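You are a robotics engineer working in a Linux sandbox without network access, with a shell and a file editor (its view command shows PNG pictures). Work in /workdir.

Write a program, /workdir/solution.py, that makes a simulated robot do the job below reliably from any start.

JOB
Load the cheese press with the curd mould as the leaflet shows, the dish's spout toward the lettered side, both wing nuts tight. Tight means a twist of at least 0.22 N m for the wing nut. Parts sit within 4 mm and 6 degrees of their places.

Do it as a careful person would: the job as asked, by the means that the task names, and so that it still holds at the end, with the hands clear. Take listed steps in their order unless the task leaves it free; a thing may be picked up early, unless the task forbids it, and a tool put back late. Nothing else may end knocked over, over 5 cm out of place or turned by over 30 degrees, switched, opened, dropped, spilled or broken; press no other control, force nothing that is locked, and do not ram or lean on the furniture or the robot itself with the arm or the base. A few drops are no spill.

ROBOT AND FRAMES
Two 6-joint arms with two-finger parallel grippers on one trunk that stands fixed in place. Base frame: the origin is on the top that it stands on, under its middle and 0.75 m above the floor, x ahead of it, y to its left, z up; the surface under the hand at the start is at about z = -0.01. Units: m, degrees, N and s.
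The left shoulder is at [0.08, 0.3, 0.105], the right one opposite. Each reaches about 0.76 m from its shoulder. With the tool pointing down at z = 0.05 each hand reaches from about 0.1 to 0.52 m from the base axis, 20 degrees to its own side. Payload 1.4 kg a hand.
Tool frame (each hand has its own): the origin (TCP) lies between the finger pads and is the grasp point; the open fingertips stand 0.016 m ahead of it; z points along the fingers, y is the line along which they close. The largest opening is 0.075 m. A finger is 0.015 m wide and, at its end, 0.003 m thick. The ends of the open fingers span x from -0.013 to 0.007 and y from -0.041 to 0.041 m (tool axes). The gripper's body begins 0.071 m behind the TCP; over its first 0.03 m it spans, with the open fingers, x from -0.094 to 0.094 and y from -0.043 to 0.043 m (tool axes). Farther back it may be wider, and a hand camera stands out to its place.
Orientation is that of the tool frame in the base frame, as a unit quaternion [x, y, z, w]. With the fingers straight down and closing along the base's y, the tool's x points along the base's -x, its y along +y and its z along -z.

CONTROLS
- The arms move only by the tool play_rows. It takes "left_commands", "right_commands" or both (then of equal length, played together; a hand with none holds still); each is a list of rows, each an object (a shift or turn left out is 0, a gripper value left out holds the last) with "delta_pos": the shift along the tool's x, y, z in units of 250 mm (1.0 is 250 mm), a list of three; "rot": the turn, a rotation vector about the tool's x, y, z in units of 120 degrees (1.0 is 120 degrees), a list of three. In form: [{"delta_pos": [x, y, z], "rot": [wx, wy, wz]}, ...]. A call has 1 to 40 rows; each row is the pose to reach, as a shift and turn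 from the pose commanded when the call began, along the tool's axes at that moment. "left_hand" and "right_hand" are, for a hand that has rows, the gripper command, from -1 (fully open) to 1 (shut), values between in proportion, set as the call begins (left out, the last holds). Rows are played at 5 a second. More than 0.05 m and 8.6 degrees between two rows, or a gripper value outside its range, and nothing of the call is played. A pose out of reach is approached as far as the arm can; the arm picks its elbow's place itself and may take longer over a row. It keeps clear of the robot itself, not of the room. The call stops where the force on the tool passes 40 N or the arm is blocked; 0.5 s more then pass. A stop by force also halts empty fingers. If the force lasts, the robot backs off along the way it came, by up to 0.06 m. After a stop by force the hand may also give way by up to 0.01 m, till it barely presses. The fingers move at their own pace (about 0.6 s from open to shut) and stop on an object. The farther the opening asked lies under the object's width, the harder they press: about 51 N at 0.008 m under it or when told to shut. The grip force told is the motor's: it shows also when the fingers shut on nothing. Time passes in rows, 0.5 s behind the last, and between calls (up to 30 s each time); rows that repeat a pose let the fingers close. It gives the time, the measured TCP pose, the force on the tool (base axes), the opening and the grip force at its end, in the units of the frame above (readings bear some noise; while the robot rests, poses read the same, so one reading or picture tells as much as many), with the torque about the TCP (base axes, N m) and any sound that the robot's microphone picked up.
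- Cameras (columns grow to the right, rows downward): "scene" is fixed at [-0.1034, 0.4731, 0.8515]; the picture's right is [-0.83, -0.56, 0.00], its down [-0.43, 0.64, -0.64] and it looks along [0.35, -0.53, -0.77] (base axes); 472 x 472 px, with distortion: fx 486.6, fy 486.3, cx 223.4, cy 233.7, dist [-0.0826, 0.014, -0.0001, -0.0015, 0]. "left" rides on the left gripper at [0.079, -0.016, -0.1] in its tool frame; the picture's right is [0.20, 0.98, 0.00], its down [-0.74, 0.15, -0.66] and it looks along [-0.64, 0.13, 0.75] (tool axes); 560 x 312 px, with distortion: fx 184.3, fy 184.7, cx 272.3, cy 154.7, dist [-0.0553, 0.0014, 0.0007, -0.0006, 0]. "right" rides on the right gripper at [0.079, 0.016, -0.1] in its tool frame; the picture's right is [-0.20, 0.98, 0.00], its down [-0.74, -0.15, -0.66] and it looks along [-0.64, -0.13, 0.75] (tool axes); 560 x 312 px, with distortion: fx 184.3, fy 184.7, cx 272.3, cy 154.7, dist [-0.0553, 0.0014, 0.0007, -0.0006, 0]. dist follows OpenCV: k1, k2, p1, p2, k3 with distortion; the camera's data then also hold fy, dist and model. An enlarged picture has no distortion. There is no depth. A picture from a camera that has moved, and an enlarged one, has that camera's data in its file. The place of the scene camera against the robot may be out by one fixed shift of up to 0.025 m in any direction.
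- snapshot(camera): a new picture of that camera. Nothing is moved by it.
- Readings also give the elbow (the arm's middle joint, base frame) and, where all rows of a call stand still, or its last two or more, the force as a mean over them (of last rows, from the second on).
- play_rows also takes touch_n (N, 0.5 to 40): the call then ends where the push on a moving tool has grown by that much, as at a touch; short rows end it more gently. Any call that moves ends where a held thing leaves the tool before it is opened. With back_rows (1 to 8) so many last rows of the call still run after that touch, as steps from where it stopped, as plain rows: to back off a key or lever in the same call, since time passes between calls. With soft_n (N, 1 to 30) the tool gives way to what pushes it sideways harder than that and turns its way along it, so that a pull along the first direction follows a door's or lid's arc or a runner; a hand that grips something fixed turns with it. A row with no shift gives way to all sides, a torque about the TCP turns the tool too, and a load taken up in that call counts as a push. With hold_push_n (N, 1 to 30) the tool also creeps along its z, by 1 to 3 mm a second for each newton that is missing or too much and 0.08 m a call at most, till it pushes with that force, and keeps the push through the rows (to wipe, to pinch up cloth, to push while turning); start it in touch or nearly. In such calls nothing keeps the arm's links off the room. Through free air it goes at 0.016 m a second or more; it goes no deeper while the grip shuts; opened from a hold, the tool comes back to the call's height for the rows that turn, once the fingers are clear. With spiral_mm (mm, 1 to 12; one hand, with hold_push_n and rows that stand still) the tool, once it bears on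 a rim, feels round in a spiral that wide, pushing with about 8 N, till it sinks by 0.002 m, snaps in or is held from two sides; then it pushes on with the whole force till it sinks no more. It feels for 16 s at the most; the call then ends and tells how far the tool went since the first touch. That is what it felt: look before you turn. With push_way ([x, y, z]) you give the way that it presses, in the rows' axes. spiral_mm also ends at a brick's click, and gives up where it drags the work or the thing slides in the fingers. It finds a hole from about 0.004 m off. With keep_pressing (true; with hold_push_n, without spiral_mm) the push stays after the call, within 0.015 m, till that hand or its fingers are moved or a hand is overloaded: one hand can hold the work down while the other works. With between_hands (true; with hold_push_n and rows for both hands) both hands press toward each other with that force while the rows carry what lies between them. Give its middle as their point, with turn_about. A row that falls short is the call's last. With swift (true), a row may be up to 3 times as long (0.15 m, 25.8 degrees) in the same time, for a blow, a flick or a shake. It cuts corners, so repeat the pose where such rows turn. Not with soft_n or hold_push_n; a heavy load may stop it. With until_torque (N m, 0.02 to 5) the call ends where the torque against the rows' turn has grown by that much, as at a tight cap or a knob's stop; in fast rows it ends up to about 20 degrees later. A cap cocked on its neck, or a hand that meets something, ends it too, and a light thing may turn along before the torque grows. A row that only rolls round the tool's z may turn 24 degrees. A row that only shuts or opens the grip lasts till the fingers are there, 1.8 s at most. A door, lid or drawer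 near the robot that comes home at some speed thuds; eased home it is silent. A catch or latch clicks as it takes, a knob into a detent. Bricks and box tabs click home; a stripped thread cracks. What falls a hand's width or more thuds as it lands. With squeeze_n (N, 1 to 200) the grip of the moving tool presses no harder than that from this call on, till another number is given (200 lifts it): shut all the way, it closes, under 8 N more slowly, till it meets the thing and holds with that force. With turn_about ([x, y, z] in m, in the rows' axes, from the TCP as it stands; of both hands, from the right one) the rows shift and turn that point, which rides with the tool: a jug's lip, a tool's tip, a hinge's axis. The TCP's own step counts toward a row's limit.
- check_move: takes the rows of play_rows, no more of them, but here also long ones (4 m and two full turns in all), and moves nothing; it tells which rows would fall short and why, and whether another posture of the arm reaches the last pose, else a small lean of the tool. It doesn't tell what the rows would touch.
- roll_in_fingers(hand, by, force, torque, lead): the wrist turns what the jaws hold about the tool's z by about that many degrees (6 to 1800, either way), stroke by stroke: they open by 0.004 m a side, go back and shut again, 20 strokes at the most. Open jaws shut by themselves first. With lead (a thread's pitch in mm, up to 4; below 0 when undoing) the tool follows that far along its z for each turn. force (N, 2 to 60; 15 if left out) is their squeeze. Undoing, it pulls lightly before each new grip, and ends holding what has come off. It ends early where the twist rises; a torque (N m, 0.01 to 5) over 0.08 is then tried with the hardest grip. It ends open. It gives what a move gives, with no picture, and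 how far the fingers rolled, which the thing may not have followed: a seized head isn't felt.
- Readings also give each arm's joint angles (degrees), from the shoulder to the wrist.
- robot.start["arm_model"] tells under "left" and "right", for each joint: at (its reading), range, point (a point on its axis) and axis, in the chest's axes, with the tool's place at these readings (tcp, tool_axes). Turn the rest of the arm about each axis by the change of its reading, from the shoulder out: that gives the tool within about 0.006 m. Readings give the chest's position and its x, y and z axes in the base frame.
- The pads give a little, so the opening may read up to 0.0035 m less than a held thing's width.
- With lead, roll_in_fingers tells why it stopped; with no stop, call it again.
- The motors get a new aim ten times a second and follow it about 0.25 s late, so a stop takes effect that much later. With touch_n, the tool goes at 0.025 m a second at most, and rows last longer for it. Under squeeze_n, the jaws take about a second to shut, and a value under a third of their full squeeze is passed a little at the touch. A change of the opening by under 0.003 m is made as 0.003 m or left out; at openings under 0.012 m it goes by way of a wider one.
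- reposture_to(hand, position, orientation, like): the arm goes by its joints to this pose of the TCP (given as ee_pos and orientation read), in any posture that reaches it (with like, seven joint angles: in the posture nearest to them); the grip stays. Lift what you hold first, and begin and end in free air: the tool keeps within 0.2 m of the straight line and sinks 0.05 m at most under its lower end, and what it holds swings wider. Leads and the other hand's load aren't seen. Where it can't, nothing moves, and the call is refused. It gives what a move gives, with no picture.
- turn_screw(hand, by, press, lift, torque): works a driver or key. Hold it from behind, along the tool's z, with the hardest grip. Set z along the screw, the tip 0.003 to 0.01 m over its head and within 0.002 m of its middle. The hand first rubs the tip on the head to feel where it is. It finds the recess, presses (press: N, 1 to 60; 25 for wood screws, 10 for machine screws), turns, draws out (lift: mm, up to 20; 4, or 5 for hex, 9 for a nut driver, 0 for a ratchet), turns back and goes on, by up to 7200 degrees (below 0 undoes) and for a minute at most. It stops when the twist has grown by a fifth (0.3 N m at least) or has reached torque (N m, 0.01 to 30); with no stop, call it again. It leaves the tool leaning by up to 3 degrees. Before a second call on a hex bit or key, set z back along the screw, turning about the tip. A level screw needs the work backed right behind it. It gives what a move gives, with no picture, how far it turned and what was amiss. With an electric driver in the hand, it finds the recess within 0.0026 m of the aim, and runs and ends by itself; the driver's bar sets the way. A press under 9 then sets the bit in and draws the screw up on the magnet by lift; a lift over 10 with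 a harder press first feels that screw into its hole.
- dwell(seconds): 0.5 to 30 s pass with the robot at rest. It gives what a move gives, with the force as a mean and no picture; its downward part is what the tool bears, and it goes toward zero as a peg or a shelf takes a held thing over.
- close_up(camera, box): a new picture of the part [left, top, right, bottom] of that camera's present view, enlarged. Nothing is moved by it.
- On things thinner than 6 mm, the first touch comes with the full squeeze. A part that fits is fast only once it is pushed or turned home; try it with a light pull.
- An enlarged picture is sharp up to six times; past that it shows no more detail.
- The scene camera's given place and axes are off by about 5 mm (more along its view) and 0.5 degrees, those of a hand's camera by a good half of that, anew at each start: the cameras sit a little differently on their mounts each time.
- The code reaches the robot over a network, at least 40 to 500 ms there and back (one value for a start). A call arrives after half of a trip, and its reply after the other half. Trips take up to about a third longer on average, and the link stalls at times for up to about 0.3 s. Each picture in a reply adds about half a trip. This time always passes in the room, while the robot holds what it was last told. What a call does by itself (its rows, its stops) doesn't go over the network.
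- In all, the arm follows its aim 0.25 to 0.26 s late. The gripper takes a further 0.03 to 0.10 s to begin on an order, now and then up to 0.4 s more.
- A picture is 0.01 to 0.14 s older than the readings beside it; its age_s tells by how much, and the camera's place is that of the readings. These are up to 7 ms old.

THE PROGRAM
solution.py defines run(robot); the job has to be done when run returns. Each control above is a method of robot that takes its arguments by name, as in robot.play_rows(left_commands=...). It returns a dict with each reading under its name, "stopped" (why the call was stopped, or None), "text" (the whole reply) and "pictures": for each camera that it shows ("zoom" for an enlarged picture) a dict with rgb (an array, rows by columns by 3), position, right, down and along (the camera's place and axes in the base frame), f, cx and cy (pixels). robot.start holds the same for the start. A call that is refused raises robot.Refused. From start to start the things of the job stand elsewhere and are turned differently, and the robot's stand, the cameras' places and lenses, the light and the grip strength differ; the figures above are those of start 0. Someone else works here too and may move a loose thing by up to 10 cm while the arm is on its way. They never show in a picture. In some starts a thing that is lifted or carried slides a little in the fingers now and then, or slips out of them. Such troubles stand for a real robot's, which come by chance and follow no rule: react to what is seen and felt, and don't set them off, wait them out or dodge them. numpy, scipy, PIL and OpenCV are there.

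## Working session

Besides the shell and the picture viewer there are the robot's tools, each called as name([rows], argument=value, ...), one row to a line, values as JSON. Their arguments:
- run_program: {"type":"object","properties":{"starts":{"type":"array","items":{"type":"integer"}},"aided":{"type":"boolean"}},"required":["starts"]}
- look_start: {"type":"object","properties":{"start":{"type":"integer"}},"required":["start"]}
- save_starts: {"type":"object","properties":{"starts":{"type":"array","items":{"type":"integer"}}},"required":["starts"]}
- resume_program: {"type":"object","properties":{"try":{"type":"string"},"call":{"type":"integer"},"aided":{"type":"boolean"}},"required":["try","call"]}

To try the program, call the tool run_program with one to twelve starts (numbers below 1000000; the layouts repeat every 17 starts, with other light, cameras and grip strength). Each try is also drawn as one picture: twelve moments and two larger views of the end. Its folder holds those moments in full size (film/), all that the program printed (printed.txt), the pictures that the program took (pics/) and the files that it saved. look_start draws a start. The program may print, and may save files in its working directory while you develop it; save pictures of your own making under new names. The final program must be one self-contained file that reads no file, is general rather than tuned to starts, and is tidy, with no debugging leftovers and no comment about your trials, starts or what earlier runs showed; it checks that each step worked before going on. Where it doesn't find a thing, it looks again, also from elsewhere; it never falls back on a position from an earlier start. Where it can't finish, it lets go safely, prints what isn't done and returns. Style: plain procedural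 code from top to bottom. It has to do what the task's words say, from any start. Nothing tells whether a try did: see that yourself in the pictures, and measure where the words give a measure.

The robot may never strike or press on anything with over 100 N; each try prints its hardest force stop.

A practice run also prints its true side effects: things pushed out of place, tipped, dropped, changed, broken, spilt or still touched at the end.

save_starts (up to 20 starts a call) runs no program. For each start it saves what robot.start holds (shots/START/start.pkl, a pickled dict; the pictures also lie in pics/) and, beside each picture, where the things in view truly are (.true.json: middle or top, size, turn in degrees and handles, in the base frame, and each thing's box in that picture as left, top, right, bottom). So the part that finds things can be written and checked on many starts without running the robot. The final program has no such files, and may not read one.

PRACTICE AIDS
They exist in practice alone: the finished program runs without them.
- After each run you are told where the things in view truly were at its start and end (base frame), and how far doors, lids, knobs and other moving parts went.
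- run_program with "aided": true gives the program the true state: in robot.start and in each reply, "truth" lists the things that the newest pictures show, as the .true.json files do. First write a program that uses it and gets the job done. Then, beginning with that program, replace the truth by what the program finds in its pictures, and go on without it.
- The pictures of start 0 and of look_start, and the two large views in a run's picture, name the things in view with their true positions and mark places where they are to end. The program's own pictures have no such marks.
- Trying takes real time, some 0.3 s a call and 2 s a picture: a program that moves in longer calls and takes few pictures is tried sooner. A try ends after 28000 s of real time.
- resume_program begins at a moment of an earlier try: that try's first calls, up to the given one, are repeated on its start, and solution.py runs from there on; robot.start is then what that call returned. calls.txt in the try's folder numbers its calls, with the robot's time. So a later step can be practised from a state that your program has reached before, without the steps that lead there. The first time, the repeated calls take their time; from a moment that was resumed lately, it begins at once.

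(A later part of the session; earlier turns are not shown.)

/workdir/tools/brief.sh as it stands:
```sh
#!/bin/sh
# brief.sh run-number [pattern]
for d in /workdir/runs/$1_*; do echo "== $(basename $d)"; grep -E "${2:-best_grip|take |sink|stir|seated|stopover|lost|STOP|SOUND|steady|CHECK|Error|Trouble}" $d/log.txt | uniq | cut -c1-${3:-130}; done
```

run_program(starts=[69,56,67,1,3,4,7,8,13,15], aided=true)

```text
start 69: the program ran to its end; ended at 130 s after 42 calls; force stops 0; side effects: none; picture: runs/040_start69/film.png
truly, at the start (base frame, m): whey dish middle [0.192, 0.458, 0.009], turned 132.0 degrees; curd mould middle [0.208, 0.275, 0.039], turned 108.0 degrees; follower plate middle [0.412, 0.059, 0.013], turned 13.0 degrees; pressure block middle [0.138, -0.126, 0.024], turned -136.0 degrees; press bar middle [0.431, -0.197, 0.008], turned 6.0 degrees; wing nut middle [0.443, 0.232, 0.011], turned -82.0 degrees; wing nut middle [0.606, -0.011, 0.011], turned -149.0 degrees; cheese press leaflet middle [0.653, 0.266, 0.132], turned -97.0 degrees
truly, at the end (base frame, m): whey dish middle [0.192, 0.458, 0.009], turned 132.0 degrees; curd mould middle [0.208, 0.275, 0.039], turned 108.0 degrees; follower plate middle [0.412, 0.059, 0.013], turned 13.0 degrees; press bar middle [0.431, -0.197, 0.008], turned 6.0 degrees; wing nut middle [0.443, 0.232, 0.011], turned -82.0 degrees; wing nut middle [0.606, -0.011, 0.011], turned -149.0 degrees

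start 56: the program ran to its end; ended at 1074 s after 677 calls; force stops 0; side effects: none; picture: runs/040_start56/film.png
truly, at the start (base frame, m): whey dish middle [0.176, 0.524, 0.005], turned 10.0 degrees; curd mould middle [0.41, 0.303, 0.035], turned 160.0 degrees; follower plate middle [0.041, 0.109, 0.009], turned 34.0 degrees; pressure block middle [0.203, 0.071, 0.02], turned -91.0 degrees; press bar middle [0.337, -0.072, 0.004], turned 55.0 degrees; wing nut middle [0.145, 0.236, 0.006], turned -63.0 degrees; wing nut middle [0.348, 0.134, 0.006], turned 21.0 degrees; cheese press leaflet middle [0.611, 0.364, 0.127], turned -90.0 degrees
truly, at the end (base frame, m): whey dish middle [0.176, 0.524, 0.005], turned 10.0 degrees; curd mould middle [0.406, 0.398, 0.047], turned 31.0 degrees; follower plate middle [0.041, 0.109, 0.009], turned 34.0 degrees; pressure block middle [0.203, 0.071, 0.02], turned -91.0 degrees; press bar middle [0.337, -0.072, 0.004], turned 55.0 degrees; wing nut middle [0.145, 0.236, 0.006], turned -63.0 degrees; wing nut middle [0.348, 0.134, 0.006], turned 21.0 degrees; tine block middle [0.243, -0.906, 0.01], turned -97.0 degrees

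start 67: the program ran to its end; ended at 668 s after 415 calls; force stops 0; side effects: none; picture: runs/040_start67/film.png
truly, at the start (base frame, m): whey dish middle [0.235, 0.25, 0.007], turned 158.0 degrees; curd mould middle [0.464, 0.056, 0.037], turned 36.0 degrees; follower plate middle [0.442, -0.161, 0.011], turned 12.0 degrees; pressure block middle [0.135, 0.031, 0.022], turned 27.0 degrees; press bar middle [0.249, -0.243, 0.006], turned 167.0 degrees; wing nut middle [0.211, -0.008, 0.009], turned -73.0 degrees; cheese press leaflet middle [0.662, 0.053, 0.13], turned -87.0 degrees
truly, at the end (base frame, m): whey dish middle [0.235, 0.25, 0.007], turned 158.0 degrees; curd mould middle [0.418, 0.081, 0.05], turned 37.0 degrees; follower plate middle [0.442, -0.161, 0.011], turned 12.0 degrees; pressure block middle [0.135, 0.031, 0.022], turned 27.0 degrees; press bar middle [0.249, -0.243, 0.006], turned 167.0 degrees; wing nut middle [0.261, -0.151, 0.009], turned 7.0 degrees; wing nut middle [0.211, -0.008, 0.009], turned -73.0 degrees

start 1: the program ran to its end; ended at 312 s after 104 calls; force stops 0; side effects: none; picture: runs/040_start1/film.png
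truly, at the start (base frame, m): whey dish middle [0.192, 0.458, 0.009], turned 132.0 degrees; curd mould middle [0.208, 0.275, 0.039], turned 108.0 degrees; follower plate middle [0.412, 0.059, 0.013], turned 13.0 degrees; pressure block middle [0.138, -0.126, 0.024], turned -136.0 degrees; press bar middle [0.431, -0.197, 0.008], turned 6.0 degrees; wing nut middle [0.443, 0.232, 0.011], turned -82.0 degrees; wing nut middle [0.606, -0.011, 0.011], turned -149.0 degrees; cheese press leaflet middle [0.653, 0.266, 0.132], turned -97.0 degrees
truly, at the end (base frame, m): whey dish middle [0.192, 0.458, 0.009], turned 132.0 degrees; curd mould middle [0.197, 0.297, 0.041], turned -161.0 degrees; follower plate middle [0.412, 0.059, 0.013], turned 13.0 degrees; pressure block middle [0.138, -0.126, 0.024], turned -136.0 degrees; press bar middle [0.431, -0.197, 0.008], turned 6.0 degrees; wing nut middle [0.443, 0.232, 0.011], turned -82.0 degrees; wing nut middle [0.606, -0.011, 0.011], turned -149.0 degrees

start 3: the program ran to its end; ended at 1518 s after 674 calls; force stops 0; side effects: none; picture: runs/040_start3/film.png
truly, at the start (base frame, m): whey dish middle [0.345, 0.063, 0.008], turned -79.0 degrees; curd mould middle [0.397, -0.259, 0.038], turned -1.0 degrees; follower plate middle [0.423, -0.554, 0.012], turned -107.0 degrees; pressure block middle [0.381, -0.451, 0.023], turned 60.0 degrees; press bar middle [0.029, -0.546, 0.007], turned -89.0 degrees; wing nut middle [0.367, -0.7, 0.01], turned 50.0 degrees; wing nut middle [0.182, -0.682, 0.01], turned 103.0 degrees
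truly, at the end (base frame, m): whey dish middle [0.345, 0.063, 0.008], turned -79.0 degrees; curd mould middle [0.402, -0.28, 0.041], turned -146.0 degrees; follower plate middle [0.423, -0.554, 0.012], turned -107.0 degrees; pressure block middle [0.381, -0.451, 0.023], turned 60.0 degrees; press bar middle [0.029, -0.546, 0.007], turned -89.0 degrees; wing nut middle [0.367, -0.7, 0.01], turned 50.0 degrees; wing nut middle [0.182, -0.682, 0.01], turned 103.0 degrees

start 4: the program ran to its end; ended at 456 s after 226 calls; force stops 0; side effects: none; picture: runs/040_start4/film.png
truly, at the start (base frame, m): whey dish middle [0.278, 0.055, 0.007], turned -131.0 degrees; curd mould middle [0.167, -0.159, 0.037], turned -108.0 degrees; follower plate middle [0.471, -0.394, 0.011], turned 101.0 degrees; pressure block middle [0.163, -0.571, 0.022], turned 123.0 degrees; press bar middle [0.224, -0.468, 0.006], turned -5.0 degrees; wing nut middle [0.429, -0.191, 0.009], turned 112.0 degrees; wing nut middle [0.434, -0.576, 0.009], turned 146.0 degrees
truly, at the end (base frame, m): whey dish middle [0.278, 0.055, 0.007], turned -131.0 degrees; curd mould middle [0.207, -0.085, 0.037], turned -98.0 degrees; follower plate middle [0.471, -0.394, 0.011], turned 101.0 degrees; pressure block middle [0.163, -0.571, 0.022], turned 123.0 degrees; press bar middle [0.224, -0.468, 0.006], turned -5.0 degrees; wing nut middle [0.429, -0.191, 0.009], turned 112.0 degrees; wing nut middle [0.434, -0.576, 0.009], turned 146.0 degrees

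start 7: the program ran to its end; ended at 319 s after 144 calls; force stops 0; side effects: none; picture: runs/040_start7/film.png
truly, at the start (base frame, m): whey dish middle [0.169, 0.162, 0.003], turned 117.0 degrees; curd mould middle [0.147, -0.024, 0.033], turned -171.0 degrees; follower plate middle [0.427, -0.233, 0.007], turned 83.0 degrees; pressure block middle [0.141, -0.406, 0.018], turned 8.0 degrees; press bar middle [0.517, -0.414, 0.002], turned 166.0 degrees; wing nut middle [0.106, -0.16, 0.005], turned -55.0 degrees; wing nut middle [0.174, -0.18, 0.005], turned -103.0 degrees; cheese press leaflet middle [0.629, -0.056, 0.126], turned -85.0 degrees
truly, at the end (base frame, m): whey dish middle [0.169, 0.162, 0.003], turned 117.0 degrees; curd mould middle [0.281, -0.416, 0.033], turned 87.0 degrees; follower plate middle [0.427, -0.233, 0.007], turned 83.0 degrees; pressure block middle [0.141, -0.406, 0.018], turned 8.0 degrees; press bar middle [0.517, -0.414, 0.002], turned 166.0 degrees; wing nut middle [0.106, -0.16, 0.005], turned -55.0 degrees; wing nut middle [0.174, -0.18, 0.005], turned -103.0 degrees

start 8: the program ran to its end; ended at 253 s after 88 calls; force stops 0; side effects: none; picture: runs/040_start8/film.png
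truly, at the start (base frame, m): whey dish middle [0.238, 0.382, 0.007], turned 161.0 degrees; curd mould middle [0.437, 0.265, 0.037], turned -158.0 degrees; follower plate middle [0.23, -0.205, 0.011], turned -38.0 degrees; pressure block middle [0.217, -0.102, 0.022], turned -134.0 degrees; press bar middle [0.425, -0.319, 0.006], turned 77.0 degrees; wing nut middle [0.19, -0.002, 0.008], turned -180.0 degrees; wing nut middle [0.303, -0.308, 0.008], turned -160.0 degrees; cheese press leaflet middle [0.661, 0.024, 0.129], turned -96.0 degrees
truly, at the end (base frame, m): whey dish middle [0.238, 0.382, 0.007], turned 161.0 degrees; curd mould middle [0.471, 0.354, 0.037], turned -130.0 degrees; follower plate middle [0.23, -0.205, 0.011], turned -38.0 degrees; press bar middle [0.425, -0.319, 0.006], turned 77.0 degrees; wing nut middle [0.303, -0.308, 0.008], turned -160.0 degrees

start 13: the program ran to its end; ended at 207 s after 87 calls; force stops 0; side effects: none; picture: runs/040_start13/film.png
truly, at the start (base frame, m): whey dish middle [0.331, 0.332, 0.003], turned -107.0 degrees; curd mould middle [0.161, 0.111, 0.033], turned -86.0 degrees; follower plate middle [0.465, 0.102, 0.007], turned 107.0 degrees; pressure block middle [0.43, -0.315, 0.018], turned -12.0 degrees; press bar middle [0.421, -0.119, 0.002], turned 95.0 degrees; wing nut middle [0.064, -0.147, 0.005], turned -165.0 degrees; wing nut middle [0.321, -0.222, 0.005], turned 47.0 degrees; cheese press leaflet middle [0.659, 0.11, 0.126], turned -89.0 degrees
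truly, at the end (base frame, m): whey dish middle [0.331, 0.332, 0.003], turned -107.0 degrees; curd mould middle [0.144, 0.01, 0.036], turned -130.0 degrees; follower plate middle [0.465, 0.102, 0.007], turned 107.0 degrees; pressure block middle [0.43, -0.315, 0.018], turned -12.0 degrees; press bar middle [0.421, -0.119, 0.002], turned 95.0 degrees; wing nut middle [0.064, -0.147, 0.005], turned -165.0 degrees; wing nut middle [0.321, -0.222, 0.005], turned 47.0 degrees

start 15: the program ran to its end; ended at 245 s after 86 calls; force stops 0; side effects: none; picture: runs/040_start15/film.png
truly, at the start (base frame, m): whey dish middle [0.283, 0.343, 0.004], turned -28.0 degrees; curd mould middle [0.448, 0.205, 0.034], turned -88.0 degrees; follower plate middle [0.473, -0.035, 0.008], turned -94.0 degrees; pressure block middle [0.174, -0.14, 0.019], turned -104.0 degrees; press bar middle [0.479, -0.296, 0.003], turned 93.0 degrees; wing nut middle [0.46, 0.102, 0.005], turned -112.0 degrees; wing nut middle [0.269, -0.125, 0.005], turned 44.0 degrees; cheese press leaflet middle [0.692, 0.096, 0.127], turned -90.0 degrees
truly, at the end (base frame, m): whey dish middle [0.283, 0.343, 0.004], turned -28.0 degrees; curd mould middle [0.498, 0.246, 0.034], turned -4.0 degrees; follower plate middle [0.473, -0.035, 0.008], turned -94.0 degrees; pressure block middle [0.174, -0.14, 0.019], turned -104.0 degrees; press bar middle [0.479, -0.296, 0.003], turned 93.0 degrees; wing nut middle [0.46, 0.102, 0.005], turned -112.0 degrees; wing nut middle [0.269, -0.125, 0.005], turned 44.0 degrees
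```

```bash
cd /workdir; tools/brief.sh 039 "NO SCENE|find_press|TROUBLE|STOP|DROP |TIPPED|Error|recognise.*mould-|hollow" 150
```

```text
== 039_*grep: /workdir/runs/039_*/log.txt: No such file or directory
```

```bash
cd /workdir && tools/brief.sh 040 "NO SCENE|find_press|TROUBLE|STOP|DROP |TIPPED|Error|recognise.*mould-" 170 | head -220
```

```text
== 040_start1
[  24.9] find_press scene True [('press', '[330.9 261.5   0. ] y-4.5 t0.0'), ('leaflet', '[554.8 289.8   0. ] y-6.3 t0.0')]
[  86.7] TROUBLE the left arm was stopped
[ 166.2] DROP [(89, [0.188, 0.325, 0.042], -162.0)]
[ 166.2] recognise scene mould [('mould-lying', '[191.2 331.4   0. ] y108.0 t0.0')]
[ 214.2] TIPPED [(89, [0.195, 0.304, 0.041], -161.0)]
[ 214.2] recognise scene mould [('mould-lying', '[198.  310.9   0. ] y108.3 t0.0')]
[ 254.6] TIPPED [(89, [0.203, 0.279, 0.041], -160.0)]
[ 254.6] recognise scene mould [('mould-lying', '[205.8 285.5   0. ] y-70.6 t0.0')]
[ 310.8] TIPPED [(89, [0.197, 0.297, 0.041], -161.0)]
== 040_start13
[  23.4] find_press scene True [('press', '[307.   43.4   0. ] y1.4 t0.0'), ('leaflet', '[557.9 113.7   0. ] y0.7 t0.0')]
[ 106.0] DROP [(0, [0.145, 0.061, 0.033], -116.0)]
[ 173.0] DROP [(89, [0.144, 0.01, 0.036], -130.0)]
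== 040_start15
[  22.1] find_press scene True [('press', '[314.9  77.5   0. ] y-0.8 t0.0'), ('leaflet', '[580.8 103.6   0. ] y0.1 t0.0')]
[ 116.7] DROP [(0, [0.476, 0.23, 0.034], -47.0)]
[ 190.5] DROP [(89, [0.465, 0.329, 0.037], 20.0)]
[ 190.5] recognise scene mould [('mould-lying', '[460.  347.2   0. ] y110.2 t0.0')]
[ 243.1] TIPPED [(0, [0.498, 0.246, 0.034], -4.0)]
== 040_start3
[   0.0] NO SCENE PRESS
[  73.2] find_press left True [('press', '[ 262.4 -285.4    0. ] y-1.0 t0.0'), ('leaflet', '[ 511.7 -336.4    0. ] y-2.9 t0.0')]
[ 233.0] DROP [(0, [0.473, -0.287, 0.038], 38.0)]
[ 337.9] DROP [(89, [0.402, -0.28, 0.041], -146.0)]
[1492.6] TROUBLE the mould is nowhere to be seen
== 040_start4
[   0.0] NO SCENE PRESS
[  69.6] find_press left True [('press', '[ 325.8 -254.3    0. ] y1.5 t0.0'), ('leaflet', '[ 565.2 -107.5    0. ] y-4.3 t0.0')]
[ 348.7]  note STOP stopped in row 8 (right hand): the arm was blocked; the commanded pose is now the measured one | time: 348.7 left_ee_pos: [-0.1609, 0.5609, 0.2321] le
[ 375.3] DROP [(0, [0.127, -0.124, 0.037], -1.0)]
[ 440.4] TROUBLE the right arm cannot reach so far
== 040_start56
[   0.0] NO SCENE PRESS
[  56.7] find_press left False []
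[  82.5] find_press right True [('press', '[273.4 310.6   0. ] y-6.3 t0.0'), ('leaflet', '[505.9 365.9   0. ] y-0.5 t0.0')]
[ 276.4] DROP [(69, [0.406, 0.398, 0.047], 31.0)]
[1059.3] recognise right mould [('mould-lying', '[ -79.2 -923.2    0. ] y-129.3 t0.0')]
[1059.3] TROUBLE the mould has rolled out of reach
== 040_start67
[  24.3] find_press scene True [('press', '[306.3  20.9   0. ] y1.6 t0.0'), ('leaflet', '[564.   33.3   0. ] y3.0 t0.0')]
[  74.2]  note STOP stopped in row 6 (left hand): the held thing left the tool; the commanded pose is now the measured one | time: 74.2 left_ee_pos: [0.3803, 0.0996, 0.15
[  76.0] TROUBLE the mould has slipped out
== 040_start69
[   0.0] NO SCENE PRESS
[  59.9] find_press left False []
[  85.0] find_press right False []
[ 107.4] find_press left False []
[ 127.2] find_press right False []
[ 127.2] TROUBLE the press is nowhere to be seen
== 040_start7
[   0.0] NO SCENE PRESS
[  67.0] find_press left True [('press', '[302.9 -97.    0. ] y0.7 t0.0'), ('leaflet', '[523.9 -76.1   0. ] y3.2 t0.0')]
[ 220.1]   note STOP stopped in row 9 (right hand): the held thing left the tool; the commanded pose is now the measured one | time: 220.1 left_ee_pos: [-0.1575, 0.5576, 
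[ 221.9] TROUBLE the mould has slipped out
[ 292.8]  note STOP stopped in row 36 (right hand): the arm was blocked; the commanded pose is now the measured one | time: 292.8 left_ee_pos: [-0.1585, 0.5571, 0.231] le
[ 294.7] TROUBLE the right arm was stopped
== 040_start8
[  22.6] find_press scene True [('press', '[273.9 100.7   0. ] y-0.8 t0.0'), ('leaflet', '[531.4  55.3   0. ] y-4.9 t0.0')]
[ 189.6] DROP [(0, [0.444, 0.327, 0.037], 10.0)]
[ 250.0] DROP [(0, [0.471, 0.354, 0.037], -130.0)]
```

```bash
cd /workdir && cat dev/d5.py && cat src/h_finding.py
```

```text
_fp=find_press
def mould_truth(): return [(t['tilt'],t['centre'],t['yaw']) for t in NOW['truth'] if 'mould' in t['name']]
def run(robot):
    global find_press
    try:
        rng=np.random.default_rng(int(abs(robot.start['pictures']['scene']['position'][2])*1e4))
        if rng.random()<.4: log('NO SCENE PRESS');find_press=lambda robot,c:c!='scene' and _fp(robot,c)
        wake(robot);survey(robot);name='mould'
        for k in range(3):
            try:
                for _ in range(3):
                    find(robot)
                    if 'mould-lying' in THINGS: tip_up(robot);snapshot(robot,'scene');log('TIPPED',mould_truth())
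                if k==2: break
                for _ in range(3):
                    find(robot);c,hand,G,o=best_grip(name,THINGS[name],ANY_TURN,False)
                    bearings_taken(robot,hand);jaws(robot,hand,o)
                    if take(robot,name,hand,G,o): break
                else: break
                home=THINGS[name];O=[]
                for _ in range(1500):
                    T=shift(*home[:2,3]+rng.normal(0,.05,2),.065)@turn(z=rng.uniform(0,360))@turn(y=62)@turn(z=rng.uniform(0,360))
                    O.append(T)
                O=np.array(O);c=strain(hand,name,O@inv(ARMS[hand]['hold']),.06,.03)+50*(ball_room(O,skin(name,np.eye(4)),solids(skip=[name,'table']))<.02)
                T=O[np.argmin(c+rng.uniform(0,3,len(c)))];log('DROPAT',pose(T))
                travel(robot,hand,angles(hand,holding_at(hand,T)))
                ARMS[hand].update(load=None,sag=ARMS[hand]['light']);jaws(robot,hand,.05)
                glide(robot,hand,tool(hand)@shift(z=-.04));glide(robot,hand,shift(z=.05)@tool(hand))
                THINGS[name]=upright(T,0);forget(name);park(robot,hand)
                note(robot.dwell(seconds=10));snapshot(robot,'scene');log('DROP',mould_truth());checkpoint('drop%d'%k)
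            except Lost: break
            except Trouble: empty_hands(robot)
        withdraw(robot);snapshot(robot,'scene');log('AFTER',mould_truth())
    except Exception: log(traceback.format_exc())
    save()
# ---------------------------------------------------------------- finding things

LAST_SEEN = {}
ROUND = ('mould', 'follower', 'block', 'block-upturned')
SEARCHED = {'bar': (-3, 0, 3), 'nut': range(0, 180, 15), 'nut-lying': range(0, 360, 6),
            'nut-upturned': range(0, 180, 15), 'block-lying': range(0, 180, 15), 'mould-lying': range(0, 180, 10)}
SURE = dict(dish=0.4, mould=0.5, follower=0.5, block=0.45, bar=0.68, nut=0.45)  # least share of edges found
SURE.update({'block-lying': 0.48, 'block-upturned': 0.45, 'nut-lying': 0.38, 'nut-upturned': 0.45, 'mould-lying': 0.45})
# The edge by which a part's hollow end is known, and which way that end faces.
HOLLOW = dict(block=(shape([ring(0.012, 0, light=1, n=32)]), -1),
              mould=(dict(SHAPES['mould'], edges=ring(0.04, 0.054, n=100)), 1))


def spout_shows(views, T):
    spout = dict(SHAPES['dish'], edges=np.vstack(SPOUT))
    return max(agreement(view, spout, T, hiders('dish')) for view in views) > 0.3


def hollow_shows(view, name, T):
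    """Whether a block at pose T shows the bore in its foot, or a mould its curd; None if that end can't be seen."""
    edge, facing = HOLLOW[standing(name)]
    if facing * unit(view['T'][:3, 3] - T[:3, 3]) @ T[:3, 2] < 0.2 or len(traced(view, edge, T, hiders(name))[0]) < 20:
        return None
    return agreement(view, edge, T, hiders(name)) > 0.35


def fit_part(views, name, T, cov, anew=False, guesses=()):
    """Fits a part near T. Wings, spout and hollows are searched for all round; with anew, a bar's ends along it."""
    kind, others = kind_of(name), hiders(name)
    body = SHAPES[kind]
    turned = SEARCHED.get(kind, (0,)) if anew else (0,)
    guesses = [*guesses] + [T @ turn(z=a) for a in (12, -12) if standing(kind) == 'nut']
    fit = best_fit(views, body, T, cov, others, turned, guesses)
    if kind == 'nut':
        telling, steps = np.vstack(wing_edges()), turns(2, np.arange(-90, 90, 4.0))
    elif kind == 'dish' and not spout_shows(views, fit[0]):
        telling, steps = np.vstack(SPOUT), turns(2, np.arange(0, 360, 1.5))
    elif kind == 'bar' and anew:
        telling = body['edges'][np.abs(body['edges'][:, 3]) > 0.5]
        steps = [shift(y=y) for y in np.arange(-0.1, 0.1, 0.0015)]
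    elif kind in ('block-lying', 'mould-lying') and T[2, 3] < 0.01:
        ends = [hollow_shows(views[0], name, fit[0] @ turn(z=a) @ FALLEN[kind]) for a in (0, 180)]
        share = 0.0 if anew and kind == 'mould-lying' and ends == [None, None] else fit[1]
        return fit[0] @ turn(z=180 * (ends[0] is False or ends[1] is True)), share, fit[2]
    else:
        return fit
    step = max(steps, key=lambda step: agreement(views[0], dict(body, edges=telling), fit[0] @ step, others))
    other = refine(views, body, fit[0] @ step, cov, 0.003, others, T @ step)
    return other if (spout_shows(views, other[0]) if kind == 'dish' else other[1] > fit[1]) else fit


def convincing(views, name, T, share, ease_by=0.0, showing=0.0):
    """Whether enough of the part's edges show, were found and have its colour."""
    kind = kind_of(name)
    view = fullest(views, SHAPES[kind], T, hiders(name))
    _, uv, normal, _ = traced(view, SHAPES[kind], T, hiders(name))
    whole = len(outline(SHAPES[kind], carry(inv(T), view['T'][:3, 3]))[0])
    if len(uv) < max(showing * whole, 0.15 * len(SHAPES[kind]['edges'])) or share < SURE[kind] - ease_by:
        return False
    return likeness(kind, sample(view['lab'], (uv - 2 * normal)[None])).mean() > 0.35


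def vacant(kind, T):
    """Whether no known thing stands where the middle of a part at T would be."""
    return distance(carry(T, [(0, 0, height_of(kind) / 2)]), solids(skip=['table']))[0] > 0.005


def recognise(view, name, T):
    """Fits the part around T, standing and fallen over; keeps the pose that fits best, if one does."""
    fits = []
    for guise in [name] + [name + way for way in ('-lying', '-upturned') if kind_of(name + way) in SEARCHED]:
        across = {'block-lying': 0.008, 'mould-lying': 0.015}.get(guise, 0.005)
        cov = spread_of(across, 0.003, 0.3, 0 if guise in ROUND else 90)
        cov = cov if view['camera'] == 'scene' else seeming(view['camera'], T, cov)
        fit, share, _ = fit_part([view], guise, T, cov, anew=True)
        if convincing([view], guise, fit, share, showing=0.35):
            fits.append((share, guise, fit))
    if fits:
        _, guise, fit = max(fits, key=lambda fit: fit[0])
        if vacant(kind_of(guise), upright(fit, T[2, 3])):
            THINGS[guise] = upright(fit, T[2, 3])


def likely_places(view, name, kind, level):
    """The three likeliest poses of the part on what stands so high, the table or more."""
    lowered = dict(view, T=shift(z=-level) @ view['T'])
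    found = [shift(z=level) @ T for T in sightings(lowered, kind, 20, LAST_SEEN.get(name))]
    return [T for T in found if vacant(kind, T) and distance(T[None, :3, 3], solids())[0] < 0.004
            and not covered(hiders(), view['T'][:3, 3], carry(T, [(0, 0, OUTLINES[kind][0])]))[0]][:3]


def seek(robot, camera, fallen_too):
    """Searches the camera's whole picture for the missing parts, and looks closely at the likeliest places."""
    view, sought = snapshot(robot, camera), [(name, kind_of(name), 0) for name in PARTS]
    if fallen_too:
        sought += [(name, name + '-lying', 0) for name in ('block', 'mould')]
        sought += product(PARTS[5:], ['nut'], (BASE_TOP, BAR_TOP))
    for name, kind, level in sought:
        for T in likely_places(view, name, kind, level) if name in missing() else ():
            if name in missing():
                pad = dict(bar=0.05, dish=0.03).get(kind, 0.02)
                recognise(close_up(robot, camera, skin(kind, T)[:, :3], pad), name, T)


def find_press(robot, camera):
    """Finds the press, which shows the table's height against the camera, and the leaflet behind it."""
    view, body = snapshot(robot, camera), SHAPES['press']
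    cov = spread_of(0.008, 0.014, 0.3 if camera == 'scene' else 3, 3)
    for T in sightings(view, 'press', 4):
        close = close_up(robot, camera, skin('press', T)[:, :3], 0.02)
        fit, share, info = best_fit([close], body, T, cov, turned=(-2, 0, 2))
        if share > 0.36 and len(traced(close, body, fit)[0]) > 0.35 * len(body['edges']):
            CAMERAS['scene']['T'] = shift(z=-fit[2, 3]) @ CAMERAS['scene']['T']
            if camera != 'scene':
                fit = adopt(camera, upright(fit, 0), fit, info, spread_of(0.1, 0, 0, 20))
            THINGS['press'] = upright(fit, 0)
            find_leaflet(posed(camera, view))
            return True
    return False


def find_leaflet(view):
    body, behind = SHAPES['leaflet'], shift(0.24) @ THINGS['press']
    fits = [refine([view], body, seed, spread_of(0.02, 0.004, 1, 4), 0.02)
            for seed in slide(view, body, behind, 0.2, range(-20, 21, 4), keep=6)]
    fit, share, _ = max(fits, key=lambda fit: fit[1], default=(None, 0, None))
    if share > 0.5:
        THINGS['leaflet'] = upright(fit, 0)


def bearings_taken(robot, hand):
    """Has the hand look at the press once from above, so that it knows its own errors roughly."""
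    arm, press, tried = ARMS[hand], skin('press', THINGS['press'])[:, :3], []
    while not arm['sighted'] and go_look(robot, hand, press, (0.26, 0.32, 0.4, 0.5), tried):
        tried.append(arm['q'])
        arm['sighted'] = sight_press(robot, hand) or len(tried) == 3
    arm['sighted'] = True


def forget(name):
    LAST_SEEN[standing(name)] = pose_of(name)[:3, 3] * (1, 1, 0)
    del THINGS[name]


def missing():
    return [name for name in PARTS if name not in map(standing, THINGS)]


def look_around(robot, fallen_too):
    """Looks for the parts that aren't known: by the scene camera, then by the hands' cameras from place after place."""
    seek(robot, 'scene', fallen_too)
    close = HANDS[int(CAMERAS['scene']['T'][1, 3] < 0)]
    stops = [(hand, np.array([x, y * ARMS[hand]['side'], 0]))
             for x, y in ((0.2, 0.12), (0.3, 0.4), (0.45, 0.12), (0.1, 0.55), (0.06, 0.12), (0.4, 0.62))
             for hand in sorted(HANDS, key=lambda hand: hand != close)]
    near = [LAST_SEEN[name] + step for name in missing() if name in LAST_SEEN
            for step in ((0, 0, 0), (-0.07, 0.06, 0), (-0.07, -0.06, 0), (0.08, 0, 0))]
    for hand, spot in [(HANDS[int(spot[1] < 0)], spot) for spot in near] + stops:
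        if not missing():
            return
        bearings_taken(robot, hand)
        jaws(robot, hand, WIDEST)
        there = go_look(robot, hand, spot[None], (0.27, 0.32))
        for camera in ('scene', hand):
            if there and missing():
                seek(robot, camera, fallen_too)


def find(robot):
    """Makes sure that the place of every part is known."""
    for fallen_too in (any(name in LAST_SEEN for name in missing()), True):
        if missing():
            look_around(robot, fallen_too)
    if missing():
        raise Lost(f'the {missing()[0]} is nowhere to be seen')


def survey(robot):
    """Lifts the arms out of the way and finds the press and all parts."""
    for hand, arm in ARMS.items():
        drive(robot, hand, [leaned(hand, shift(z=z) @ tool(hand)) for z in (0.03, 0.06, 0.09, 0.12)], 1.3)
    for hand, arm in ARMS.items():
        arm['rest'] = resting_place(hand)
        park(robot, hand)
    if find_press(robot, 'scene'):
        return find(robot)
    for swing, hand in product((-20, 45, 5), HANDS):
        travel(robot, hand, np.r_[swing, ARMS[hand]['rest'][1:]])
        if find_press(robot, 'scene') or swing > 0 and find_press(robot, hand):
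            return find(robot)
    raise Trouble('the press is nowhere to be seen')
```

```bash
cd /workdir && cut -c1-220 runs/040_start69/log.txt | head -80; ls runs/040_start69/pics | tr '\n' ' '
```

```text
[   0.0] NO SCENE PRESS
[  13.5] travel left q[-130.   11.   68.   81.   90.    0.] miss [ 0.3 -5.6  6.1  0.1  1.  -0.6]
[  20.1] travel right q[-85.  -6.  85.  82.  90.   0.] miss [-2.2 -2.4 -0.5  0.1  0.8 -0.4]
[  28.4] travel left q[-20.  11.  68.  81.  90.   0.] miss [  5.2  -1.9 -12.5  -1.7   2.1   0. ]
[  36.7]  travel left q[-130.   11.   68.   81.   90.    0.] miss [ 1.8 -4.4 -0.8 -0.6  0.2 -0.6]
[  41.9] travel right q[-20.  -6.  85.  82.  90.   0.] miss [ 0.4  2.5 -3.8  0.5  0.1  1.4]
[  47.0]  travel right q[-85.  -6.  85.  82.  90.   0.] miss [-2.5  2.   1.7  0.2  0.3 -0.9]
[  59.9] travel left q[45. 11. 68. 81. 90.  0.] miss [ 2.8 -9.8 -2.  -1.   0.9  0.1]
[  59.9] find_press left False []
[  75.4]  travel left q[-130.   11.   68.   81.   90.    0.] miss [ 5.  -8.7  3.  -0.7  0.6 -0.6]
[  85.0] travel right q[45. -6. 85. 82. 90.  0.] miss [-2.5  3.5 -3.6  0.1  0.9  1.6]
[  85.0] find_press right False []
[  97.1]  travel right q[-85.  -6.  85.  82.  90.   0.] miss [-2.4  2.7  4.9 -0.8  0.7 -1.7]
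[ 107.4] travel left q[ 5. 11. 68. 81. 90.  0.] miss [ 9.4 -2.9 -1.8 -1.   0.1  0.3]
[ 107.4] find_press left False []
[ 120.5]  travel left q[-130.   11.   68.   81.   90.    0.] miss [-1.1 -2.8  0.6 -0.5  1.  -0.4]
[ 127.2] travel right q[ 5. -6. 85. 82. 90.  0.] miss [ 0.9  2.1 -3.9  0.6  0.6  0.5]
[ 127.2] find_press right False []
[ 127.2] TROUBLE the press is nowhere to be seen
[ 127.2] Traceback (most recent call last):
  File "solution.py", line 2393, in run
    wake(robot);survey(robot);name='mould'
                ~~~~~~^^^^^^^
  File "solution.py", line 1405, in survey
    raise Trouble('the press is nowhere to be seen')
<run_path>.Trouble: the press is nowhere to be seen

000_left.json 000_left.png 000_right.json 000_right.png 000_scene.json 000_scene.png 019_left.json 019_left.png 020_zoom.json 020_zoom.png 022_zoom.json 022_zoom.png 023_zoom.json 023_zoom.png 024_zoom.json 024_zoom.png 031_right.json 031_right.png 032_zoom.json 032_zoom.png 033_zoom.json 033_zoom.png 034_zoom.json 034_zoom.png 035_zoom.json 035_zoom.png 042_left.json 042_left.png 043_zoom.json 043_zoom.png 044_zoom.json 044_zoom.png 045_zoom.json 045_zoom.png 046_zoom.json 046_zoom.png 052_right.json 052_right.png 053_zoom.json 053_zoom.png 054_zoom.json 054_zoom.png 055_zoom.json 055_zoom.png 056_zoom.json 056_zoom.png 
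```

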